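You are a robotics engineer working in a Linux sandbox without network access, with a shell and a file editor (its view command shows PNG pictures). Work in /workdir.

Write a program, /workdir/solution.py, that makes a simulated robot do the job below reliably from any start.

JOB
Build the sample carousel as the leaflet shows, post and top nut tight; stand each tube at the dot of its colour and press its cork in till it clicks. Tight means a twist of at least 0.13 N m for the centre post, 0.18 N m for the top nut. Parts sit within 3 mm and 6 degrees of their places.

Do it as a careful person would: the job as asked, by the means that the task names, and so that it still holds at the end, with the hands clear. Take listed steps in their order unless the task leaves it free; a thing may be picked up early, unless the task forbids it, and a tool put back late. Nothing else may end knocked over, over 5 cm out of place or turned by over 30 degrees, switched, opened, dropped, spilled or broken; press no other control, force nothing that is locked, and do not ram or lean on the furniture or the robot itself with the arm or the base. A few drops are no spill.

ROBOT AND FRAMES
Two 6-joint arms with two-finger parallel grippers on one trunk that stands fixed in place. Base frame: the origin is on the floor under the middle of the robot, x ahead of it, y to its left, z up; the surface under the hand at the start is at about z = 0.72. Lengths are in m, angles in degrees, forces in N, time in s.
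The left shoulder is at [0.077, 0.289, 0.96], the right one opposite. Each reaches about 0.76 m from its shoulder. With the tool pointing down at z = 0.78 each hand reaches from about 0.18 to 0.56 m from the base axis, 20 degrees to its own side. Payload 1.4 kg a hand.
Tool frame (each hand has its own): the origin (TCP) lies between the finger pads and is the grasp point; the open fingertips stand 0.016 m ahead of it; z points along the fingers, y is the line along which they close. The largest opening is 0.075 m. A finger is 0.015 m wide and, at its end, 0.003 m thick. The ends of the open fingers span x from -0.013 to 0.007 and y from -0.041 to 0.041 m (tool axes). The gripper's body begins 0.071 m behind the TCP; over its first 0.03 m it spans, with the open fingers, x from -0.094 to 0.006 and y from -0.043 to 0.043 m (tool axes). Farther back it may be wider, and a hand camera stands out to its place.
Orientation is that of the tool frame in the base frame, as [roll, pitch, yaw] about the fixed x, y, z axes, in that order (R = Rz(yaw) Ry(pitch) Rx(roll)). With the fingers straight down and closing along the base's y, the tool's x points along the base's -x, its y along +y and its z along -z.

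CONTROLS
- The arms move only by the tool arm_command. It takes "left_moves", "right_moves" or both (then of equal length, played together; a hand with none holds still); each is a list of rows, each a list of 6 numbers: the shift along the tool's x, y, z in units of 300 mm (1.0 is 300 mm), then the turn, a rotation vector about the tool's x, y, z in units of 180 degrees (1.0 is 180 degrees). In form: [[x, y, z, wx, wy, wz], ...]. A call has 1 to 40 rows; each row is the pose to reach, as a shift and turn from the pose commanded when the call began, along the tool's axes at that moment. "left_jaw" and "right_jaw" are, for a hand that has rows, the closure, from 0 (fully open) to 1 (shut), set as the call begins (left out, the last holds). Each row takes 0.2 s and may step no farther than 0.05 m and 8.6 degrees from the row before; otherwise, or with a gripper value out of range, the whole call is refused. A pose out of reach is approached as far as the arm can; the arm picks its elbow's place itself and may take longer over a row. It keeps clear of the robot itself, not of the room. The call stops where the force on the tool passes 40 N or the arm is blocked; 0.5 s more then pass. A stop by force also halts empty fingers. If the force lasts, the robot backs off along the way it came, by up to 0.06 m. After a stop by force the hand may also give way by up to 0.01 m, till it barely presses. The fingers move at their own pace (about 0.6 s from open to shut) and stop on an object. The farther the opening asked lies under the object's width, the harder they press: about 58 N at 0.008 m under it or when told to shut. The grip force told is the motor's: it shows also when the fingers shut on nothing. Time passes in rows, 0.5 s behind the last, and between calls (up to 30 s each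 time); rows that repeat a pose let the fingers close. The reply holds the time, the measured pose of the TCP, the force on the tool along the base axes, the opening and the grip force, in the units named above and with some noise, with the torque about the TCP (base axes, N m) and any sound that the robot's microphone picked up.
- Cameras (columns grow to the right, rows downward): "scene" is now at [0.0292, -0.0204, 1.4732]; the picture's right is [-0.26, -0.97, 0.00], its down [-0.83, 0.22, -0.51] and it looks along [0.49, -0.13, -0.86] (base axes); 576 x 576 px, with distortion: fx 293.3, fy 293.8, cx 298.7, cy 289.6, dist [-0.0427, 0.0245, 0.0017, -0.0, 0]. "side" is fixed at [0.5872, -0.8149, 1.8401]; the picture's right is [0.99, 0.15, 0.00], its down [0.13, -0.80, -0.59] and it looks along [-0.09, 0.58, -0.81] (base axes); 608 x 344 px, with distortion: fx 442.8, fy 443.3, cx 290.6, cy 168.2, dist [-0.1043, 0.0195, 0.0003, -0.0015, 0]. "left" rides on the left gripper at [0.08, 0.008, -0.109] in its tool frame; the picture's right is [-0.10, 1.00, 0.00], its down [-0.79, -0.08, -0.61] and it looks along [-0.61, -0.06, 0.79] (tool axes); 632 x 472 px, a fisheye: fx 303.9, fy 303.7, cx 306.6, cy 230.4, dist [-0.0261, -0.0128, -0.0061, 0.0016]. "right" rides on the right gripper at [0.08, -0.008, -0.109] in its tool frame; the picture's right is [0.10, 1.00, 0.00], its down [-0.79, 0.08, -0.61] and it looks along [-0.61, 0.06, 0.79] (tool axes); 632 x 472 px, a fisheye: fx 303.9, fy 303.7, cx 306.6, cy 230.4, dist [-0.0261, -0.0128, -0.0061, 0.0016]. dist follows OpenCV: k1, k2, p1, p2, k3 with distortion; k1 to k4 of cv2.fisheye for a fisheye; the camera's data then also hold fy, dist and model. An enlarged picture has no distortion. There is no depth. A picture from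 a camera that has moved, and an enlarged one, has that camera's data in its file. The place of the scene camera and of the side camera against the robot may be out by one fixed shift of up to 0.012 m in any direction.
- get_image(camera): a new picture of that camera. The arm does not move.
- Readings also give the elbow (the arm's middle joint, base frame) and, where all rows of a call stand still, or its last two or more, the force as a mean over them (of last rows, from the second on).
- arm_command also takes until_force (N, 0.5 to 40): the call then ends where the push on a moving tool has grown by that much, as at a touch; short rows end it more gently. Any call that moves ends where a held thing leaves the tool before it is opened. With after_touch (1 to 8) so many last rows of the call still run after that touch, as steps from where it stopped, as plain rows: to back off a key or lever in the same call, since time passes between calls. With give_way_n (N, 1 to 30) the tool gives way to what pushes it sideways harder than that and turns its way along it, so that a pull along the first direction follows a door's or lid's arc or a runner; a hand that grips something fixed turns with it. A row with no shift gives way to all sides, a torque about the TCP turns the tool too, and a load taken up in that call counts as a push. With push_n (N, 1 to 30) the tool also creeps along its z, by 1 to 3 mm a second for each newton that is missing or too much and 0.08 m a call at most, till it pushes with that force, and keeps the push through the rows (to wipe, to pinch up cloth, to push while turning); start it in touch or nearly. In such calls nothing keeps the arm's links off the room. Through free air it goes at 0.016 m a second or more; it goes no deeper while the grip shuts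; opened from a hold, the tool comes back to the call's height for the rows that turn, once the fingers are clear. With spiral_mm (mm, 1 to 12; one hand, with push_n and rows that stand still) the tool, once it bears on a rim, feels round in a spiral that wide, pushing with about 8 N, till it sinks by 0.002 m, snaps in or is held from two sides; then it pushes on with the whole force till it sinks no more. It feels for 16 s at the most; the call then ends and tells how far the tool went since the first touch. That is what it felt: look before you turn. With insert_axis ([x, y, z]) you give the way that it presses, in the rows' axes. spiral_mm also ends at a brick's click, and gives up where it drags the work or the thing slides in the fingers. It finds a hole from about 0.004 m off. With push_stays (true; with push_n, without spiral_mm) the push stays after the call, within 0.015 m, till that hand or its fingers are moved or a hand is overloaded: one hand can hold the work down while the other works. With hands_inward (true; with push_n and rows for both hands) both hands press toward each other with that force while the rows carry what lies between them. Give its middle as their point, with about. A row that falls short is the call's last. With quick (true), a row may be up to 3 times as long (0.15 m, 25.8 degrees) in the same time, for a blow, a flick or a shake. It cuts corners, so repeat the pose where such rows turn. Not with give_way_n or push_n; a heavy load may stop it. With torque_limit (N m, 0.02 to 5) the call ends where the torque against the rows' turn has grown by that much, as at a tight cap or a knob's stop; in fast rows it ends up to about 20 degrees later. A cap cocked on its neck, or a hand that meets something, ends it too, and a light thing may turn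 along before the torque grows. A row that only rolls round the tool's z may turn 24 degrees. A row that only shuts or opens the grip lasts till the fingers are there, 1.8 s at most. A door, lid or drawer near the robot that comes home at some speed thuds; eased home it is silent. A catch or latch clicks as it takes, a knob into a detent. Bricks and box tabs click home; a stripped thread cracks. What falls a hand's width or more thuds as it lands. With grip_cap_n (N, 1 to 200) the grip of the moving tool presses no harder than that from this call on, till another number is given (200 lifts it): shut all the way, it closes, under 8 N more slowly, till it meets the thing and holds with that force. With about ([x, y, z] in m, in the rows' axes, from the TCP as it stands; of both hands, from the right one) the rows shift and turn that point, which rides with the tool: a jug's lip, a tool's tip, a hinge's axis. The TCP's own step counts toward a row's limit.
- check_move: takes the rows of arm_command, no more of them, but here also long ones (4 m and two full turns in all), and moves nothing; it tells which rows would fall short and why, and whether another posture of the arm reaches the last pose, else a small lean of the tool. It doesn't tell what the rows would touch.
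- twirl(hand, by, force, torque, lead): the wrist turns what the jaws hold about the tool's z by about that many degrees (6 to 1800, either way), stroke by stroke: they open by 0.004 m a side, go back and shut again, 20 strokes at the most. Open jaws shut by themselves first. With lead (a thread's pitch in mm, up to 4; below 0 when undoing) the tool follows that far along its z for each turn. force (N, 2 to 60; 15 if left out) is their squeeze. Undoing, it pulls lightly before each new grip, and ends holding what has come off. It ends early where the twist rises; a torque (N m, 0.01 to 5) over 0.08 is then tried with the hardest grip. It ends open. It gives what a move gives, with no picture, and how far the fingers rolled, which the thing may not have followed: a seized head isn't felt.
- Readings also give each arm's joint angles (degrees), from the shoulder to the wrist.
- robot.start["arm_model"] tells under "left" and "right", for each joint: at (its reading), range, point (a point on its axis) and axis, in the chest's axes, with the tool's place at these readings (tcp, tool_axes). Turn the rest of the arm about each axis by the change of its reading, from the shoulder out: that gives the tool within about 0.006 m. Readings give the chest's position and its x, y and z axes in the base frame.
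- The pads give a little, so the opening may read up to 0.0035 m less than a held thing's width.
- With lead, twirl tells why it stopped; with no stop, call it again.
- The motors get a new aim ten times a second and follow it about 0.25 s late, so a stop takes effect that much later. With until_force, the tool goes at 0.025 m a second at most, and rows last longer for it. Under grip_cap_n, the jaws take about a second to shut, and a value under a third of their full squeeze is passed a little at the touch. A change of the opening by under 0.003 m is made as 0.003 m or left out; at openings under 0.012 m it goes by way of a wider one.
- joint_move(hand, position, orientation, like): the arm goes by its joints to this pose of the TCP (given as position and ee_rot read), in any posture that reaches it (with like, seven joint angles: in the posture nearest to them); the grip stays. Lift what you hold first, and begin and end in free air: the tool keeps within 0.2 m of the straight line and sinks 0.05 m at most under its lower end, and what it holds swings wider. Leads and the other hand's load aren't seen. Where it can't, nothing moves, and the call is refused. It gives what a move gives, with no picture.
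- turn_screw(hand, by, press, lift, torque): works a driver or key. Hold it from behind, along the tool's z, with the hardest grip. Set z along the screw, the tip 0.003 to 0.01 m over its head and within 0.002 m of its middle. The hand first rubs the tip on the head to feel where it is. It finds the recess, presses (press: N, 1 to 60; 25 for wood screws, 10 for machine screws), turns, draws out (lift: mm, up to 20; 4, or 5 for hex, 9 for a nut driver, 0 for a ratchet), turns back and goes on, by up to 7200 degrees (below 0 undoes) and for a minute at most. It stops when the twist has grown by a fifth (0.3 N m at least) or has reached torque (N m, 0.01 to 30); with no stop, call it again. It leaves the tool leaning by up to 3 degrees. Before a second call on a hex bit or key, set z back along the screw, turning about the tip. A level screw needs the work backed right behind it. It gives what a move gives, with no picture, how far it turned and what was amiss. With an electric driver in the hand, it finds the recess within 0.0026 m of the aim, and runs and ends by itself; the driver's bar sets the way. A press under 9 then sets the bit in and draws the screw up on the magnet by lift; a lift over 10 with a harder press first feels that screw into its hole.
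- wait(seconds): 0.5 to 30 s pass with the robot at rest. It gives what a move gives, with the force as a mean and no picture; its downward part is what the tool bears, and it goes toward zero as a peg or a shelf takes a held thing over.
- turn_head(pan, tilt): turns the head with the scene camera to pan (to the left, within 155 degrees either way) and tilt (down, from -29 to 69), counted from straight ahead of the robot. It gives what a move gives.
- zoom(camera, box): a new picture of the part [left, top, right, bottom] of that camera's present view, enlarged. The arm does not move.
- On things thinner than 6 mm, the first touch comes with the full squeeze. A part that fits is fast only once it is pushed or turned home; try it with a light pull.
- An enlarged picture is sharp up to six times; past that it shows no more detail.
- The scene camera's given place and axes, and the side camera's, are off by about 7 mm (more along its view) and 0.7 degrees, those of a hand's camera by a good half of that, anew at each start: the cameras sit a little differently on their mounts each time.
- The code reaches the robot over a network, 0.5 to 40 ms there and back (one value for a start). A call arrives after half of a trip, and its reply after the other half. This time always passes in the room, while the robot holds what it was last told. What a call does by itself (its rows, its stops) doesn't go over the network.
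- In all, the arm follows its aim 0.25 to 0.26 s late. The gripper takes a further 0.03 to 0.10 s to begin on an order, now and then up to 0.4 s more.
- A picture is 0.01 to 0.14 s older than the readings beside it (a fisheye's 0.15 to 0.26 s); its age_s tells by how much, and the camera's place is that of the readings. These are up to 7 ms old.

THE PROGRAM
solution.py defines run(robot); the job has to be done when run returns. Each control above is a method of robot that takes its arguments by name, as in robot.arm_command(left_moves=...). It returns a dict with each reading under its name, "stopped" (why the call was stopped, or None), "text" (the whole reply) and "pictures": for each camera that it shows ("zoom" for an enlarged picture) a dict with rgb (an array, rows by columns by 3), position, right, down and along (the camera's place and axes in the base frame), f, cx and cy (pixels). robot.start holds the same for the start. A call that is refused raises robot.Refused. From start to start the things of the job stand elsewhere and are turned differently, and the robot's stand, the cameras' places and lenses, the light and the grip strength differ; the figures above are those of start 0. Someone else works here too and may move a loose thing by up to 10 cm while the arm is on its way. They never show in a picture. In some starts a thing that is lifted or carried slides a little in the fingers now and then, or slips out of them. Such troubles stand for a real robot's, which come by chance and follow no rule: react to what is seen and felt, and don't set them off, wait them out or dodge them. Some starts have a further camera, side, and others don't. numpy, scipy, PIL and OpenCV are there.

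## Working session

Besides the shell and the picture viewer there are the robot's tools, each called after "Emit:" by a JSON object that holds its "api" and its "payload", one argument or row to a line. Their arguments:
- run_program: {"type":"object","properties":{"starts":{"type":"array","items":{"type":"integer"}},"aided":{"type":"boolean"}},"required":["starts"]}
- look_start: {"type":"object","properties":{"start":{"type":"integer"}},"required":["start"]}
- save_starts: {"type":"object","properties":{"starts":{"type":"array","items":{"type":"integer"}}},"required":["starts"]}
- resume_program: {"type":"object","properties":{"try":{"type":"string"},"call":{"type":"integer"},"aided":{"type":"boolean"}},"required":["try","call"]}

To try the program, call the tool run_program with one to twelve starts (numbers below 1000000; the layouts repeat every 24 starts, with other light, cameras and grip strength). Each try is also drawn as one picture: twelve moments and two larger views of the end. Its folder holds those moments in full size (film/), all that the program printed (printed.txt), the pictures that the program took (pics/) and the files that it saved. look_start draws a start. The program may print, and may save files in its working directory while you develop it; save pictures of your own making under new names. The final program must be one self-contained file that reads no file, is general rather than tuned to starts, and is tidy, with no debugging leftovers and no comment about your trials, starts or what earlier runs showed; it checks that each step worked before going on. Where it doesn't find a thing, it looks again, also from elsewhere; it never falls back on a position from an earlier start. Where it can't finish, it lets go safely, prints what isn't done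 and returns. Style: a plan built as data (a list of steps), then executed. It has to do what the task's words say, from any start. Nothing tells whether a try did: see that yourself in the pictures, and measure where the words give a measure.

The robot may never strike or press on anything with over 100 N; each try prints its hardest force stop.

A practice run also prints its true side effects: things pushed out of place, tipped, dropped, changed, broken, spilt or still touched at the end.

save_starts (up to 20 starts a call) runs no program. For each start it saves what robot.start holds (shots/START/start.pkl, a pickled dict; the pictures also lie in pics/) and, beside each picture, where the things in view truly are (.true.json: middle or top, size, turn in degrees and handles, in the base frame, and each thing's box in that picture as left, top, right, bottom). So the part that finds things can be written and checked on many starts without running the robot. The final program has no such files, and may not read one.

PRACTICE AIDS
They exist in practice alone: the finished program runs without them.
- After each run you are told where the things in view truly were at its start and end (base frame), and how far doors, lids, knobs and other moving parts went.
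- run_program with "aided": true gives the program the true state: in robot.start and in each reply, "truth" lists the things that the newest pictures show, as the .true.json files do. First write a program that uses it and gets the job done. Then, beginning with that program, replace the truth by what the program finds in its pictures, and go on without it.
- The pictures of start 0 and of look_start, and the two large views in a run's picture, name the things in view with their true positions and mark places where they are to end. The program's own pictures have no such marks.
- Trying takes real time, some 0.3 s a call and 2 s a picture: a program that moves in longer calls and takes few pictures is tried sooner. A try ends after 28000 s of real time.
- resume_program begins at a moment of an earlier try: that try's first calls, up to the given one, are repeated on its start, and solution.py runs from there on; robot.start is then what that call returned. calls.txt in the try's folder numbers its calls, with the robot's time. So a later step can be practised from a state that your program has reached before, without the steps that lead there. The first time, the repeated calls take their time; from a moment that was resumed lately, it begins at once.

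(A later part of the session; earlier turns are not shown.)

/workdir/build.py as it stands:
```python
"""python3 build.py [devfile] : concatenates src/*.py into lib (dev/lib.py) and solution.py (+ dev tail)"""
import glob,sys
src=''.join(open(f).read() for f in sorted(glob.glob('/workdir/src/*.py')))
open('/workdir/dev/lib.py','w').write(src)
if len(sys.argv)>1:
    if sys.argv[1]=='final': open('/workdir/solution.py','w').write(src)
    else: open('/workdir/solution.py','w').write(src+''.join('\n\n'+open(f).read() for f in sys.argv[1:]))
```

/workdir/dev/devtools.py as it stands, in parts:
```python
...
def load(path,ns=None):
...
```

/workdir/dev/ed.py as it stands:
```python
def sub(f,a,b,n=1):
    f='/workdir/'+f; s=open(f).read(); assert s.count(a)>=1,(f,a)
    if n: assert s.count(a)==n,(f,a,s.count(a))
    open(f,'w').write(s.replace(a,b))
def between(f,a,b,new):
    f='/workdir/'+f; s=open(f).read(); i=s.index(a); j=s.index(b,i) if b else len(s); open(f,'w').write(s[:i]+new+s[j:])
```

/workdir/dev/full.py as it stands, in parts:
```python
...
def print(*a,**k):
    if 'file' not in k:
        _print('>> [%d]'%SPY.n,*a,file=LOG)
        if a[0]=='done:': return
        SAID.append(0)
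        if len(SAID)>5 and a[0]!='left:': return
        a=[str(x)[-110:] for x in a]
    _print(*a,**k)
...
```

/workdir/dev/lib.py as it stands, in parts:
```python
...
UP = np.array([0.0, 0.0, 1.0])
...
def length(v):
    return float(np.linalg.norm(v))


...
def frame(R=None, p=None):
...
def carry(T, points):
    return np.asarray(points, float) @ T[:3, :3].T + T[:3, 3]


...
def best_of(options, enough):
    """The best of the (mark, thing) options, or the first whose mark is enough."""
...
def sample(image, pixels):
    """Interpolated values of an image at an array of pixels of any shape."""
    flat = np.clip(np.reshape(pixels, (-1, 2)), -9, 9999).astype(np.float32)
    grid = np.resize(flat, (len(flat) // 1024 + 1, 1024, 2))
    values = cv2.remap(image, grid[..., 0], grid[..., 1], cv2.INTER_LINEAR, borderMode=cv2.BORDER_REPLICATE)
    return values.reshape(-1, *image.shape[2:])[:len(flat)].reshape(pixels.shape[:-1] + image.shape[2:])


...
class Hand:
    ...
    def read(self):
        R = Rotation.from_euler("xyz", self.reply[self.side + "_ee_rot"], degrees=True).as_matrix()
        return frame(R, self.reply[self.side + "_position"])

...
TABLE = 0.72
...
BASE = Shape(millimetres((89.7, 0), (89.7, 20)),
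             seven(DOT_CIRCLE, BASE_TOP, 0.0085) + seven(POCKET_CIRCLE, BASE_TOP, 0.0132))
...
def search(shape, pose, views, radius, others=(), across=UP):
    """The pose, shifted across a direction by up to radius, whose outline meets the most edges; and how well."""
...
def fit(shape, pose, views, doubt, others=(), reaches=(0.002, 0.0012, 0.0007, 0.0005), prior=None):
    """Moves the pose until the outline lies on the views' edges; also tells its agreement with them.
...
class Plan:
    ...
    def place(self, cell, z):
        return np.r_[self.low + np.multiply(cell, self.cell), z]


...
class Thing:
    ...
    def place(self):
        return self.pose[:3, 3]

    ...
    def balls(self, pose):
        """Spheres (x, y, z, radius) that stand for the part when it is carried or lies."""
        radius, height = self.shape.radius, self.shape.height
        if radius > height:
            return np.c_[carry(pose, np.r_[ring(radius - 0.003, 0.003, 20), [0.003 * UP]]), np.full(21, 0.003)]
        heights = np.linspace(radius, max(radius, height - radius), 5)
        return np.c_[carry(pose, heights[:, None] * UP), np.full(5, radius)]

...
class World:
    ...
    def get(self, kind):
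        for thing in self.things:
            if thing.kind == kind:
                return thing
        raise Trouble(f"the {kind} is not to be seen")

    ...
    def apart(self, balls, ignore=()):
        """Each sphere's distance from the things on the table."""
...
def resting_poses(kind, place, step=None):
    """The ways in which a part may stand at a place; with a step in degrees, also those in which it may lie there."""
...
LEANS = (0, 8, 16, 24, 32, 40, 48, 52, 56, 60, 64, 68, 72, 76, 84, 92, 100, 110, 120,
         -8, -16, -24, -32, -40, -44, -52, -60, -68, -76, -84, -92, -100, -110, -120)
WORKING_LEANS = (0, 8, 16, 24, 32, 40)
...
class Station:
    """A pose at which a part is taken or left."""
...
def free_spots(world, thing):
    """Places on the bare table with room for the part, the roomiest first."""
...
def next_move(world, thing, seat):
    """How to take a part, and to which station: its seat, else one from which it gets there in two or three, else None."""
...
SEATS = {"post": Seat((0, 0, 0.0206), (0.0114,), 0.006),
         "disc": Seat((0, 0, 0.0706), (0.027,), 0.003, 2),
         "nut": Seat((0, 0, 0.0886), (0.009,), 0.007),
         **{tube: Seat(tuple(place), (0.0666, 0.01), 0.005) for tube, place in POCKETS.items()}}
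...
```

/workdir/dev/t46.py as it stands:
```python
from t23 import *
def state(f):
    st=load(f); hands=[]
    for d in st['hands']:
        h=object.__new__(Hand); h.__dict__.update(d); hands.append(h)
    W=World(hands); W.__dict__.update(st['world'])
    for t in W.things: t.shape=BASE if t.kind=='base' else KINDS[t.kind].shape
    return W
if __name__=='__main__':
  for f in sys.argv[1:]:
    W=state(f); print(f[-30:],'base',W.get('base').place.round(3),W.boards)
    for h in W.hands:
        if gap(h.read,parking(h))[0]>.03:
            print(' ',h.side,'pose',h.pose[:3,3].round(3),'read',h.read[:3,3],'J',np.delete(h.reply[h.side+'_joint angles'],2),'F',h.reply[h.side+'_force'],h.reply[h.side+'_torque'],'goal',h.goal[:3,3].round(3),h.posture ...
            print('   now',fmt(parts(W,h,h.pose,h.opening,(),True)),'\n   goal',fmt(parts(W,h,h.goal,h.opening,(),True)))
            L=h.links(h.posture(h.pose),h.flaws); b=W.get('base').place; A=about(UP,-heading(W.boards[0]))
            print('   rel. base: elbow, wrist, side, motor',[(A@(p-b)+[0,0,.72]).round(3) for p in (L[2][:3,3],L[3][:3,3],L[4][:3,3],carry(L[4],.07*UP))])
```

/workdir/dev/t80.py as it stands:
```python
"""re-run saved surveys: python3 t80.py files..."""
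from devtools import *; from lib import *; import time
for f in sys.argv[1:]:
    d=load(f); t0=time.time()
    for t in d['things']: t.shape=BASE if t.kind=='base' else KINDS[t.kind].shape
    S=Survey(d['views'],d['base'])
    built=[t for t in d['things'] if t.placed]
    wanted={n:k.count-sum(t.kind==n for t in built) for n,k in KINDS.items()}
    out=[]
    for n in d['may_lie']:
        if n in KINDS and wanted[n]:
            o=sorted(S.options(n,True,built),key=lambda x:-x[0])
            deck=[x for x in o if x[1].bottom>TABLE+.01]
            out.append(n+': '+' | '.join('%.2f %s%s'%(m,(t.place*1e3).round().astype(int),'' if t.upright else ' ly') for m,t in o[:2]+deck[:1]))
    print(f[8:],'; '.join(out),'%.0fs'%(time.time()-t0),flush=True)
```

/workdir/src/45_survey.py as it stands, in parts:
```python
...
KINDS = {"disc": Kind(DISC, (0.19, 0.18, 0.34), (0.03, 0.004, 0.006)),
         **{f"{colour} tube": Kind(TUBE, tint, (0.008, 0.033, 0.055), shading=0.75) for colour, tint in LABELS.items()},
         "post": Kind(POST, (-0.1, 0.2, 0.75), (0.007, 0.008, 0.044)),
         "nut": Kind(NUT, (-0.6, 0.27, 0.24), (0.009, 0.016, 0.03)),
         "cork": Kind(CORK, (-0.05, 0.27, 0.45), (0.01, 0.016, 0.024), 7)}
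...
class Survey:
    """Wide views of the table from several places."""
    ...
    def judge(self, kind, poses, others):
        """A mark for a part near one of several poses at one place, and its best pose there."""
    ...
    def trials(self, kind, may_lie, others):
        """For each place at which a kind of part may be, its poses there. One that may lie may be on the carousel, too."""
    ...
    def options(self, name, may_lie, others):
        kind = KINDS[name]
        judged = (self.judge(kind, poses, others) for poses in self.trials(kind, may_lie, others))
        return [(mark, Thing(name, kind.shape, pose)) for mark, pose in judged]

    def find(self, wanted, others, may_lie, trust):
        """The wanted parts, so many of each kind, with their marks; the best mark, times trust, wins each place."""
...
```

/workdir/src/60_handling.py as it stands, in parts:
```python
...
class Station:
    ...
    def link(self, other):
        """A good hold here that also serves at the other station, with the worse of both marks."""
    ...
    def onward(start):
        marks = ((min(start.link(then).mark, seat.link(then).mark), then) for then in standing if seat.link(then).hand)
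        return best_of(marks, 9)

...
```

View /tmp/o.png

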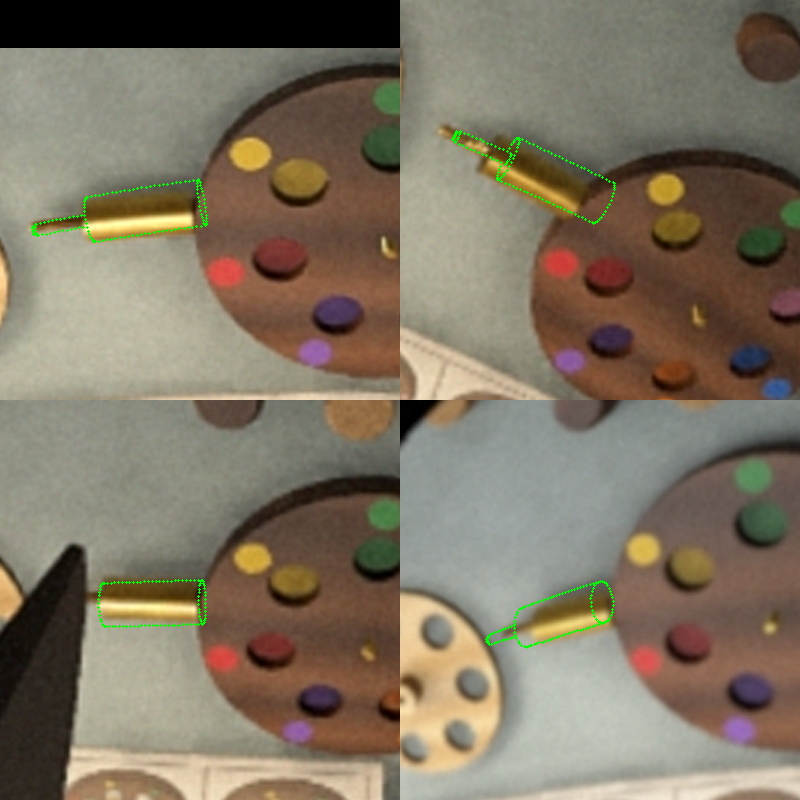

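View /tmp/o2.png

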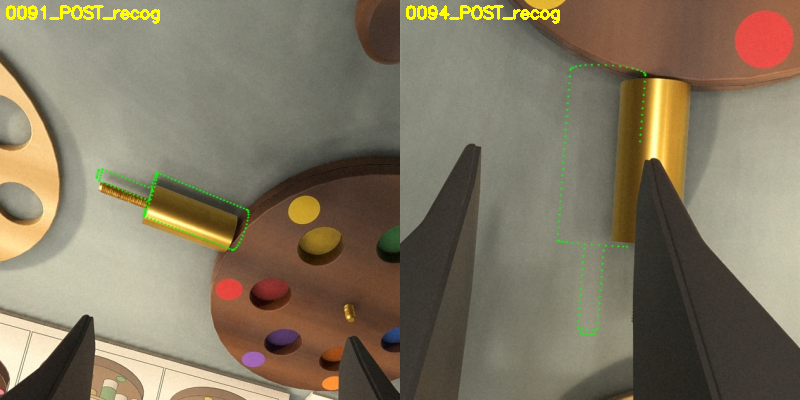

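```bash
cd /workdir && python3 - <<'EOF'
import sys; sys.path.insert(0,'/workdir/dev')
from ed import *
between('src/45_survey.py','''        results = [search(kind.shape, pose, nearest, 0.007''','''        pose = fit(kind.shape, pose, nearest''','''        radius = 0.022 if poses[0][2, 2] < 0.5 else 0.007 if kind.shape.height < 0.05 else 0.009
        pose = max((search(kind.shape, pose, nearest, radius, others) for pose in poses), key=lambda result: result[1])[0]
''')
between('src/45_survey.py','    def options(self','    def find(','''    def options(self, name, may_lie, others):
        """Marks and things for the places at which a kind of part may be, and is borne by what is under it."""
        kind, heights = KINDS[name], self.heights(others, -0.01).T.astype(np.float32)
        for poses in self.trials(kind, may_lie, others):
            mark, pose = self.judge(kind, poses, others)
            thing = Thing(name, kind.shape, pose)
            if sample(heights, (carry(pose, kind.middle * UP)[:2] - self.plan.low) / self.plan.cell) > thing.bottom - 0.01:
                yield mark, thing

''')
EOF
python3 build.py; cd dev; cat > t85.py <<'EOF'
"""first surveys: best post option against the truth"""
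from devtools import *; from lib import *; import time,re
for r in sys.argv[1:]:
    d=load(sorted(glob.glob(r+'/sv/*.pkl'))[0]); t0=time.time()
    for t in d['things']: t.shape=BASE if t.kind=='base' else KINDS[t.kind].shape
    S=Survey(d['views'],d['base']); built=[t for t in d['things'] if t.placed]
    L=open(r+'/dev.log').read()
    good=[m for m in re.finditer(r'fit POST_recog (\S+) at \[(.*?)\]',L) if float(m[1])>.45]
    p=np.array(good[0][2].split(),float)/1e3 if good else np.array([.52,-.13,.73])
    o=sorted(S.options('post',True,built),key=lambda x:-x[0])
    near=lambda t: length((t.middle-p)[:2])<.06 and t.bottom<TABLE+.01
    tr=[x for x in o if near(x[1])]; fa=[x for x in o if not near(x[1])]
    print(r[8:],'true',['%.2f %.0fmm'%(m,1e3*length(t.place-p)) for m,t in tr[:1]],'false',['%.2f z%.0f'%(m,t.place[2]*1e3) for m,t in fa[:1]],'%.0fs'%(time.time()-t0),flush=True)
EOF
(timeout 570 python3 t85.py ../runs/033_* ../runs/030_start{100,101,104,105,106} > /tmp/a.txt 2>&1 &) ; timeout 570 python3 t85.py ../runs/034_*;  timeout 200 python3 t80.py ../runs/032_start1025/sv/0{155,202}.pkl; cat /tmp/a.txt
```

```text
034_start122 true ['0.39 0mm'] false ['0.11 z731'] 40s
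034_start123 true ['0.35 1mm'] false ['0.10 z731'] 42s
034_start124 true ['0.46 1mm'] false ['0.12 z731'] 50s
034_start125 true ['0.35 2mm'] false ['0.12 z731'] 41s
034_start126 true ['0.42 1mm'] false ['0.13 z720'] 45s
034_start127 true ['0.44 2mm'] false ['0.11 z721'] 46s
034_start128 true ['0.47 3mm'] false ['0.14 z731'] 53s
034_start129 true ['0.40 1mm'] false ['0.10 z731'] 48s
034_start130 true ['0.51 2mm'] false ['0.14 z733'] 46s
034_start131 true ['0.49 1mm'] false ['0.12 z731'] 44s
034_start132 true ['0.41 2mm'] false ['0.13 z720'] 50s
034_start133 true ['0.33 5mm'] false ['0.15 z731'] 49s
Still running in the background as job /tmp/bash_jobs.1000/c9e0b3be4b5f (pid 16749).
```

```bash
cd /workdir && ls runs/034_start125/st; cat dev/t23.py | head -40; cat dev/t52.py; cat /tmp/a.txt
```

```text
0000_find_nd_the_parts.pkl
0085_make_und_the_base.pkl
0085_stand_base's_stud.pkl
0135_tightten_the_post.pkl
0219_slidento_the_post.pkl
0223_trouble.pkl
0257_slidento_the_post.pkl
0261_trouble.pkl
0301_slidento_the_post.pkl
0305_trouble.pkl
0345_slidento_the_post.pkl
0349_trouble.pkl
0383_slidento_the_post.pkl
0386_trouble.pkl
0426_slidento_the_post.pkl
0432_trouble.pkl
0472_slidento_the_post.pkl
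0490_trouble.pkl
0524_slidento_the_post.pkl
0528_trouble.pkl
0533_end.pkl
from t22 import *
def parts(W,h,P,op,ign=(),load=False):
    j=h.posture(P); B=arm_balls(h.links(j,h.flaws),P,gripper_balls(op))
    if load and h.load: B=np.r_[B,h.load.balls(P@h.load_pose)]
    c,r=B[:,:3],B[:,3]
    leeway = np.interp(c[:, 2] - TABLE, [0.02, 0.08, 0.3, 0.34], [0.025, 0.06, 0.06, 0.09])
    lim = np.maximum(W.extent + leeway[:, None], np.max([W.directions @ hand.root[:2] for hand in W.hands], axis=0)+.08)-c[:,:2]@W.directions.T-r[:,None]
    i,d=np.unravel_index(lim.argmin(),lim.shape); o=W.parked_balls[W.other(h)]; ap=W.apart(B,ign)
    bo=np.hypot((W.boards[1]-c[:,:2]@W.boards[0]).clip(0),(c[:,2]-BOARDS_TOP).clip(0))-r if W.boards else np.ones(1)
    L=h.links(j); cr=carry(L[-1]@inverse(P),c)
    return dict(slack=h.slack(j)-1,floor=(c[:,2]-TABLE+GRAZE-r).min()*1e3,apart=ap.min()*1e3,fence=lim.min()*1e3,boards=bo.min()*1e3,own=W.own_room(h,np.c_[cr,r],L)*1e3,plate=(np.linalg.norm(cr - cr.clip(*SHOULDER_PLATE), axis=1) - 0.018 - r).min()*1e3,other=((np.linalg.norm(cr[:,None]-o[:,:3],axis=2)-B[:,3:]-o[:,3]).min()-.027)*1e3),'dir %d z %.2f ball %d/%d/%d j %s'%(heading(W.directions[d]),c[i,2],i,ap.argmin(),bo.argmin(),j.round())
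def fmt(p): return ' '.join('%s %.0f'%kv for kv in p[0].items() if kv[1]<12)+' '+p[1]
def why(W,t,pose=None,top=6):
    pose=t.pose if pose is None else pose; out=[]
    for h in W.hands:
      for lean in LEANS:
        best=None
        for az in heading(-pose[2])+np.arange(0,360,10):
            P=GRIPS[t.shape].pose(pose,az,lean)
            if P[2,2]>-.2 or h.slack(h.joints(P))<-25: continue
            p=min((parts(W,h,Q,GRIPS[t.shape].opening,[t]) for Q in (P,shifted(P,t.headroom*UP))),key=lambda p:min(p[0].values()))
            m=min(p[0].values())
            if best is None or m>best[0]: best=(m,h.side,lean,round(az),fmt(p))
        if best: out.append(best)
    for o in sorted(out,reverse=True)[:top]: print('  ',*o[1:])
if __name__=='__main__':
  for a in sys.argv[1:]:
    s,k=a.split(':'); W=getw(int(s)); t=W.get(k.replace('_',' ')); b=W.get('base')
    print(a,'base',b.place.round(3),k,t.place.round(3),t.pose[:3,2].round(2)); why(W,t)
from t46 import *
f,k=sys.argv[1],sys.argv[2].replace('_',' ')
W=state(f); t=W.get(k); print(t.place.round(3),t.pose[:3,2].round(2),'base',W.get('base').place.round(3)); why(W,t,top=8)
033_start110 true ['0.37 3mm'] false ['0.12 z721'] 43s
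033_start111 true ['0.55 1mm'] false ['0.13 z721'] 41s
033_start112 true ['0.45 1mm'] false ['0.12 z731'] 40s
033_start113 true ['0.41 49mm'] false ['0.13 z720'] 45s
033_start114 true ['0.47 1mm'] false ['0.11 z732'] 49s
033_start115 true ['0.40 1mm'] false ['0.15 z731'] 45s
033_start116 true ['0.30 7mm'] false ['0.11 z751'] 48s
033_start117 true ['0.33 2mm'] false ['0.12 z731'] 38s
033_start118 true ['0.44 2mm'] false ['0.11 z751'] 45s
033_start119 true ['0.40 2mm'] false ['0.11 z720'] 56s
033_start120 true ['0.42 1mm'] false ['0.10 z751'] 45s
033_start121 true ['0.31 6mm'] false ['0.13 z720'] 49s
```

View /workdir/runs/034_start125/film.png

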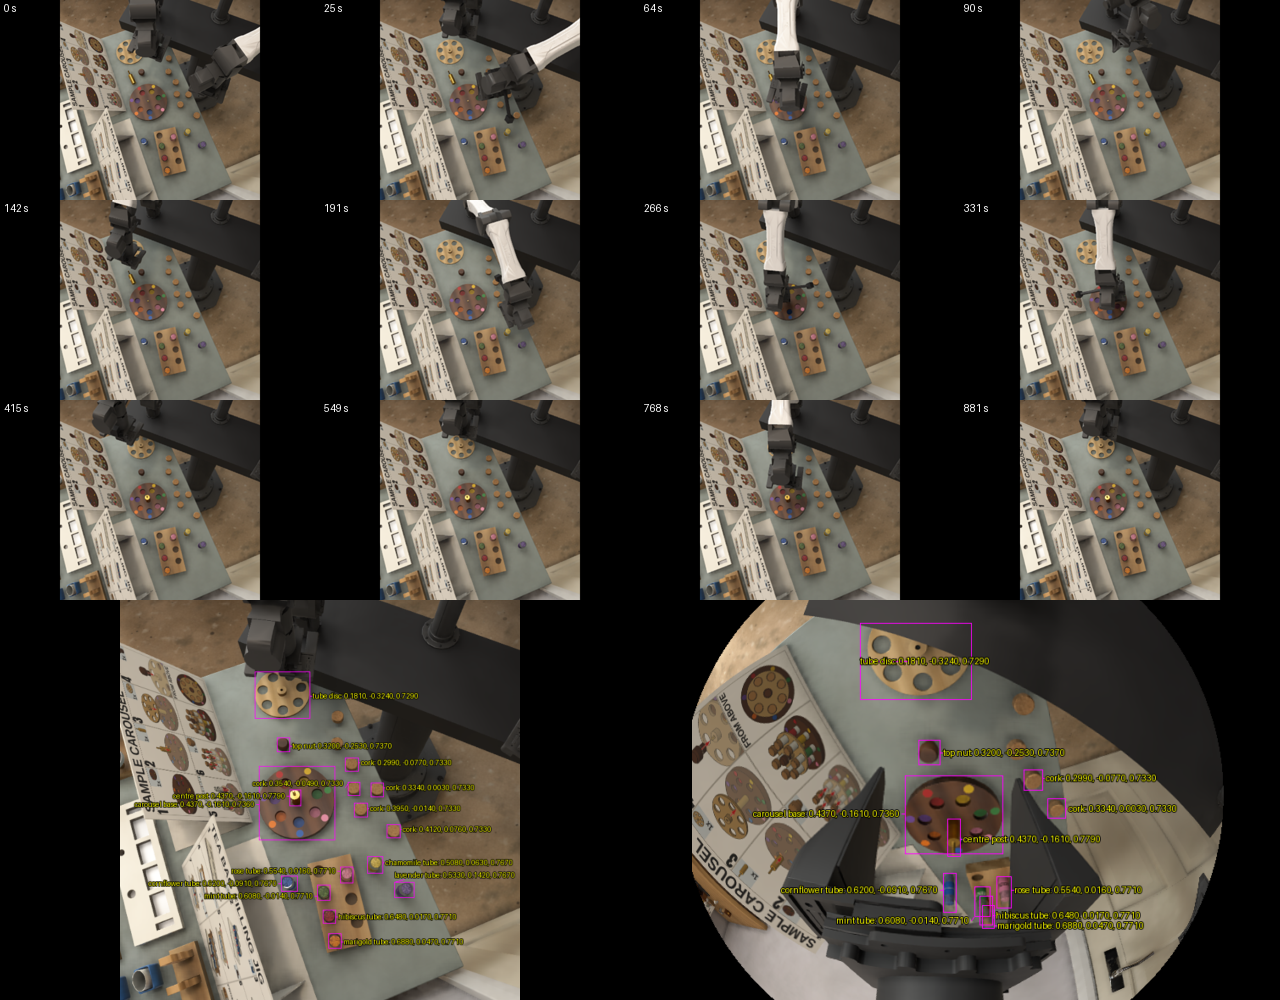

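```bash
cd /workdir/dev && python3 t52.py ../runs/034_start125/st/0261_trouble.pkl disc; grep -v "cal \|moved left\|moved right\|withdraw" ../runs/034_start125/dev.log | awk '/== slide/{f=1} f' | cut -c1-150 | head -24; cat t46.py | head -20
```

```text
[ 0.172 -0.333  0.72 ] [0. 0. 1.] base [ 0.436 -0.183  0.72 ]
   right -32 319 floor 12 apart 7 boards 8 own 6 plate 6 dir -47 z 0.82 ball 5/26/5 j [-13.  42. 130.  40.  90.   4.]
   right -40 339 floor 7 apart 6 dir -47 z 0.79 ball 5/25/5 j [ -2.  49. 124.  46.  96.  -3.]
   right -44 -1 floor -0 apart 2 dir -47 z 0.74 ball 23/13/2 j [ 10.  52. 124.  47. 102.  -9.]
   right -24 309 floor 12 boards 8 own -4 plate -4 dir -47 z 0.85 ball 5/26/5 j [-18.  34. 138.  31.  88.   8.]
   right -16 -1 floor 12 own -10 plate -10 dir -137 z 0.88 ball 28/85/23 j [  4.  25. 149.  21.  96. -18.]
   left -44 19 slack -11 floor -0 apart 2 own 9 plate 9 dir -47 z 0.74 ball 23/26/15 j [ 65.  96.  11.  55.  51. 116.]
   left -40 29 slack -11 floor 7 apart -5 own 5 plate 5 dir -137 z 0.73 ball 32/23/15 j [ 67.  87.  30.  42.  59. 128.]
   right -52 -11 floor -15 apart -2 dir -47 z 0.75 ball 5/4/2 j [  4.  60. 114.  56. 100.  -4.]
== slidento the post: call 219, t 385, real 965, cpu 68
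 [219] pick disc at [ 222 -377  720] axis [-0. -0.  1.]: right lean -16 az 376 mark 17
  [222] fit DISC_recog 0.09 at [ 233.3 -385.2  720.8] moved [  7.  -12.5   0.7   0.    0.   -0. ]
  [223] fit DISC_recog 0.10 at [ 233.1 -385.3  720.2] moved [  6.9 -12.5   0.   -0.    0.   -0.1]
== trouble: call 223, t 394, real 987, cpu 71
>> [223] trouble with 'slide the disc onto the post': the disc is not seen where it should be
  [226] push 0 miss [-3.6  1.2 -1.2] turn [-0.   0.6  0.1] Fz -2.2 Tz -0.02 w 41.2
 [228] look_again 
  [257] fit STACK_match 0.89 at [ 436.1 -183.3  720. ] moved [-0.1  0.5 -0.8 -0.  -0.  -0.2]
  found cor 67 [357 -68], cor 67 [421  55], cor 66 [301 -94], cor 63 [339 -16], cor 63 [400 -34], cor 60 [ 263 -147], cor 53 [ 194 -172], nut 44 [ 314
== slidento the post: call 257, t 431, real 1088, cpu 91
 [257] examine 
  [260] fit DISC_recog 0.04 at [ 194.3 -332.9  720.6] moved [-0.9  2.6  0.1  0.   0.  -0.1]
  [261] fit DISC_recog 0.27 at [ 171.7 -333.1  718.9] moved [-23.4   2.3  -1.6  -0.1   0.1  25.8]
== trouble: call 261, t 453, real 1123, cpu 97
>> [261] trouble with 'slide the disc onto the post': no grip takes the disc toward its place
  [264] push 0 miss [ 0.   0.1 -0. ] turn [-0.  0.  0.] Fz -0.1 Tz 0.00 w 75.0
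 [266] look_again 
  [301] fit STACK_match 0.88 at [ 436.5 -182.7  720.6] moved [ 0.2 -0.6  0.5 -0.  -0.   0.1]
  found cor 69 [340 -16], cor 68 [358 -68], cor 66 [400 -34], cor 62 [302 -94], cor 61 [421  55], cor 60 [ 263 -147], cor 55 [ 193 -172], nut 46 [ 314
== slidento the post: call 301, t 499, real 1239, cpu 120
 [301] examine 
  [304] fit DISC_recog 0.14 at [ 192.6 -333.1  721.8] moved [-3.4  2.1  0.4  0.   0.  -0.1]
  [305] fit DISC_recog 0.54 at [ 169.5 -333.   721.5] moved [-26.5   2.1   0.2  -0.2   0.2  25.6]
from t23 import *
def state(f):
    st=load(f); hands=[]
    for d in st['hands']:
        h=object.__new__(Hand); h.__dict__.update(d); hands.append(h)
    W=World(hands); W.__dict__.update(st['world'])
    for t in W.things: t.shape=BASE if t.kind=='base' else KINDS[t.kind].shape
    return W
if __name__=='__main__':
  for f in sys.argv[1:]:
    W=state(f); print(f[-30:],'base',W.get('base').place.round(3),W.boards)
    for h in W.hands:
        if gap(h.read,parking(h))[0]>.03:
            print(' ',h.side,'pose',h.pose[:3,3].round(3),'read',h.read[:3,3],'J',np.delete(h.reply[h.side+'_joint angles'],2),'F',h.reply[h.side+'_force'],h.reply[h.side+'_torque'],'goal',h.goal[:3,3].round(3),h.posture(h.goal).round(1))
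            print('   now',fmt(parts(W,h,h.pose,h.opening,(),True)),'\n   goal',fmt(parts(W,h,h.goal,h.opening,(),True)))
            L=h.links(h.posture(h.pose),h.flaws); b=W.get('base').place; A=about(UP,-heading(W.boards[0]))
            print('   rel. base: elbow, wrist, side, motor',[(A@(p-b)+[0,0,.72]).round(3) for p in (L[2][:3,3],L[3][:3,3],L[4][:3,3],carry(L[4],.07*UP))])
```

```bash
cd /workdir/dev && cat > t86.py <<'EOF'
from t46 import *
W=state(sys.argv[1]); t=W.get('disc'); seat=Station(W,t,SEATS['disc'].pose(W),WORKING_LEANS,SEATS['disc'].lift)
here=Station(W,t,t.pose); print('here',[(l,round(here.hold(W.hands[1],l).mark,1)) for l in LEANS if here.hold(W.hands[1],l).mark>-99])
print('seat',[(h.side,l,round(seat.hold(h,l).mark,1)) for h in W.hands for l in WORKING_LEANS if seat.hold(h,l).mark>-99])
print('bare',len(W.bare))
for s in free_spots(W,t):
    st=Station(W,t,frame(p=s)); print(s.round(3),[(l,round(st.hold(W.hands[1],l).mark)) for l in LEANS if st.hold(W.hands[1],l).mark>-99])
print(next_move(W,t,seat))
EOF
python3 t86.py ../runs/034_start125/st/0305_trouble.pkl; grep "trouble with" ../runs/034_start125/dev.log
```

```text
here [(-32, np.float64(10.9)), (-40, np.float64(12.4))]
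seat [('left', 40, np.float64(14.4)), ('right', 0, np.float64(16.5)), ('right', 8, np.float64(18.4)), ('right', 16, np.float64(19.0)), ('right', 24, np.float64(18.4)), ('right', 32, np.float64(17.7)), ('right', 40, np.float64(16.7))]
bare 3159
[ 0.225 -0.375  0.72 ] [(-8, 6), (-16, 16), (-24, 15), (-32, 10)]
[ 0.193 -0.314  0.72 ] [(-24, 12), (-32, 10)]
[ 0.216 -0.339  0.72 ] [(-16, 10), (-24, 16)]
[ 0.207 -0.285  0.72 ] [(-16, 10), (-24, 17), (-32, 9)]
[ 0.252 -0.357  0.72 ] [(0, 14), (8, 15), (16, 11), (24, 6), (32, 6), (40, 4), (48, 4), (-8, 16), (-16, 17), (-24, 13)]
(None, None)
>> [223] trouble with 'slide the disc onto the post': the disc is not seen where it should be
>> [261] trouble with 'slide the disc onto the post': no grip takes the disc toward its place
>> [305] trouble with 'slide the disc onto the post': no grip takes the disc toward its place
>> [349] trouble with 'slide the disc onto the post': no grip takes the disc toward its place
>> [386] trouble with 'slide the disc onto the post': no grip takes the disc toward its place
>> [432] trouble with 'slide the disc onto the post': no grip takes the disc toward its place
>> [490] trouble with 'slide the disc onto the post': the disc is not seen where it should be
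>> [528] trouble with 'slide the disc onto the post': no grip takes the disc toward its place
```

```bash
cd /workdir && python3 - <<'EOF'
import sys; sys.path.insert(0,'/workdir/dev')
from ed import *
between('src/60_handling.py','''    def options():
        yield direct.mark + 3, seat''','''    station = best_of(options(), min''','''    lying = (Station(world, thing, pose) for spot in spots[:9] for pose in resting_poses(kind, spot, 30)[1:]
             if world.apart(thing.balls(pose), [thing]).min() > 0.015)

    def options():
        yield direct.mark + 3, seat
        yield onward(here)
        for via in standing[:9] if thing.upright else lying:
            if here.link(via).hand:
                yield min(here.link(via).mark, onward(via)[0]) - 2, via

''')
EOF
python3 build.py; cd dev; python3 t86.py ../runs/034_start125/st/0305_trouble.pkl | tail -1 | cut -c1-200
cat > t88.py <<'EOF'
"""observed moves by someone: survey to survey"""
import glob,re,sys,numpy as np
for r in sorted(sum((glob.glob('/workdir/runs/%s_*'%a) for a in sys.argv[1:]),[])):
    try: L=open(r+'/dev.log').read().split('\n')
    except: continue
    if 'start10' in r and len(r.split('start')[1])>3: continue
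    last=None; tr=''
    for l in L:
        if 'trouble with' in l: tr=l.split("': ")[-1][:40]
        m=re.search(r'pick (.*?) at \[(.*?)\]',l)
        if m: last=(m[1],np.array(m[2].split(),float)[:2]); ex=False
        if l.startswith('  found'):
            F=[(m[1],np.array(m[3].split(),float)) for m in re.finditer(r'(\w{3}) (\d+) \[(.*?)\]',l)]
            if tr and ('not seen' in tr or 'missed' in tr):
                new=[(k,p) for k,p in F if min([np.linalg.norm(p-q) for kk,q in P if kk==k],default=0)>15]
                old=[(k,p) for k,p in P if any(kk==k for kk,_ in new) and min([np.linalg.norm(p-q) for kk,q in F if kk==k])>15]
                print(r[14:],tr,'last',last,'new',new)
            P=F; tr=''
EOF
python3 t88.py 029 030 031 032 033 034 | sed 's/array//g' | cut -c1-200 | grep -v start133
```

```text
(Hold(hand=<lib.Hand object at 0x7fba1eeab4d0>, lean=-32, azimuth=np.float64(321.3904197578365), mark=np.float64(10.334052375998127)), <lib.Station object at 0x7fba1eb88750>)
029_start84 the cork is not seen where it should be last ('cork', ([354.,  74.])) new []
029_start85 the post is not seen where it should be last ('post', ([ 461., -144.])) new [('pos', ([ 424., -152.]))]
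029_start87 the disc is not seen where it should be last ('disc', ([ 497., -330.])) new [('dis', ([ 504., -346.]))]
029_start87 the fingers missed the disc last ('disc', ([ 509., -360.])) new [('dis', ([ 965., -353.]))]
029_start89 the base is not seen where it should be last ('cork', ([500.,  25.])) new [('cor', ([469., 113.]))]
029_start91 the base is not seen where it should be last ('cork', ([364.,  68.])) new [('cor', ([ 327., -215.]))]
029_start93 the base is not seen where it should be last ('cork', ([349.,  18.])) new [('cor', ([ 505., -267.]))]
029_start94 the green tube is not seen where it shou last ('green tube', ([541., 108.])) new [('gre', ([379., 274.]))]
029_start94 the cork is not seen where it should be last ('cork', ([ 316., -175.])) new [('cor', ([ 355., -222.]))]
030_start104 the base is not seen where it should be last ('cork', ([507., 145.])) new [('cor', ([522., 200.]))]
030_start99 the disc is not seen where it should be last ('disc', ([ 383., -272.])) new [('dis', ([ 425., -320.]))]
032_start100 the fingers missed the post last ('post', ([ 371., -143.])) new [('pos', ([352., -86.]))]
032_start97 the fingers missed the post last ('post', ([397., 140.])) new [('pos', ([368.,  92.]))]
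033_start111 the nut is not seen where it should be last ('nut', ([ 496., -208.])) new [('nut', ([ 595., -234.]))]
033_start112 the fingers missed the post last ('post', ([328., -70.])) new [('pos', ([ 380., -104.]))]
033_start114 the disc is not seen where it should be last ('disc', ([ 264., -330.])) new [('dis', ([ 221., -359.]))]
033_start120 the cork is not seen where it should be last ('cork', ([582., 104.])) new [('cor', ([347., -31.]))]
034_start123 the disc is not seen where it should be last ('disc', ([ 385., -271.])) new [('dis', ([ 427., -319.]))]
034_start125 the disc is not seen where it should be last ('disc', ([ 222., -377.])) new [('dis', ([ 195., -335.]))]
034_start125 the disc is not seen where it should be last ('disc', ([ 222., -377.])) new [('dis', ([ 195., -336.]))]
034_start126 the cork is not seen where it should be last ('cork', ([ 351., -214.])) new [('cor', ([ 397., -253.]))]
034_start128 the disc is not seen where it should be last ('disc', ([ 266., -248.])) new [('dis', ([ 371., -184.]))]
034_start130 the nut is not seen where it should be last ('nut', ([ 506., -223.])) new [('nut', ([ 556., -264.]))]
```

```bash
cd /workdir; cat /tmp/bash_jobs.1000/c9e0b3be4b5f/stdout | tail -40; wc -l src/*.py
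```

```text
034_start122 true ['0.39 0mm'] false ['0.11 z731'] 40s
034_start123 true ['0.35 1mm'] false ['0.10 z731'] 42s
034_start124 true ['0.46 1mm'] false ['0.12 z731'] 50s
034_start125 true ['0.35 2mm'] false ['0.12 z731'] 41s
034_start126 true ['0.42 1mm'] false ['0.13 z720'] 45s
034_start127 true ['0.44 2mm'] false ['0.11 z721'] 46s
034_start128 true ['0.47 3mm'] false ['0.14 z731'] 53s
034_start129 true ['0.40 1mm'] false ['0.10 z731'] 48s
034_start130 true ['0.51 2mm'] false ['0.14 z733'] 46s
034_start131 true ['0.49 1mm'] false ['0.12 z731'] 44s
034_start132 true ['0.41 2mm'] false ['0.13 z720'] 50s
034_start133 true ['0.33 5mm'] false ['0.15 z731'] 49s
032_start1025/sv/0155.pkl post: 0.29 [ 455 -148  751] ly | 0.10 [574  99 720] | 0.29 [ 455 -148  751] ly 40s
032_start1025/sv/0202.pkl post: 0.28 [ 446 -155  751] ly | 0.14 [546 -17 732] ly | 0.28 [ 446 -155  751] ly 45s
033_start110 true ['0.37 3mm'] false ['0.12 z721'] 43s
033_start111 true ['0.55 1mm'] false ['0.13 z721'] 41s
033_start112 true ['0.45 1mm'] false ['0.12 z731'] 40s
033_start113 true ['0.41 49mm'] false ['0.13 z720'] 45s
033_start114 true ['0.47 1mm'] false ['0.11 z732'] 49s
033_start115 true ['0.40 1mm'] false ['0.15 z731'] 45s
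033_start116 true ['0.30 7mm'] false ['0.11 z751'] 48s
033_start117 true ['0.33 2mm'] false ['0.12 z731'] 38s
033_start118 true ['0.44 2mm'] false ['0.11 z751'] 45s
033_start119 true ['0.40 2mm'] false ['0.11 z720'] 56s
033_start120 true ['0.42 1mm'] false ['0.10 z751'] 45s
033_start121 true ['0.31 6mm'] false ['0.13 z720'] 49s
    12 src/00_head.py
   124 src/10_geometry.py
    99 src/15_view.py
   238 src/20_arm.py
   261 src/25_shapes.py
   135 src/30_calibration.py
   287 src/40_world.py
   206 src/45_survey.py
   217 src/50_looking.py
   327 src/60_handling.py
   241 src/70_assembly.py
   119 src/80_plan.py
  2266 total
```

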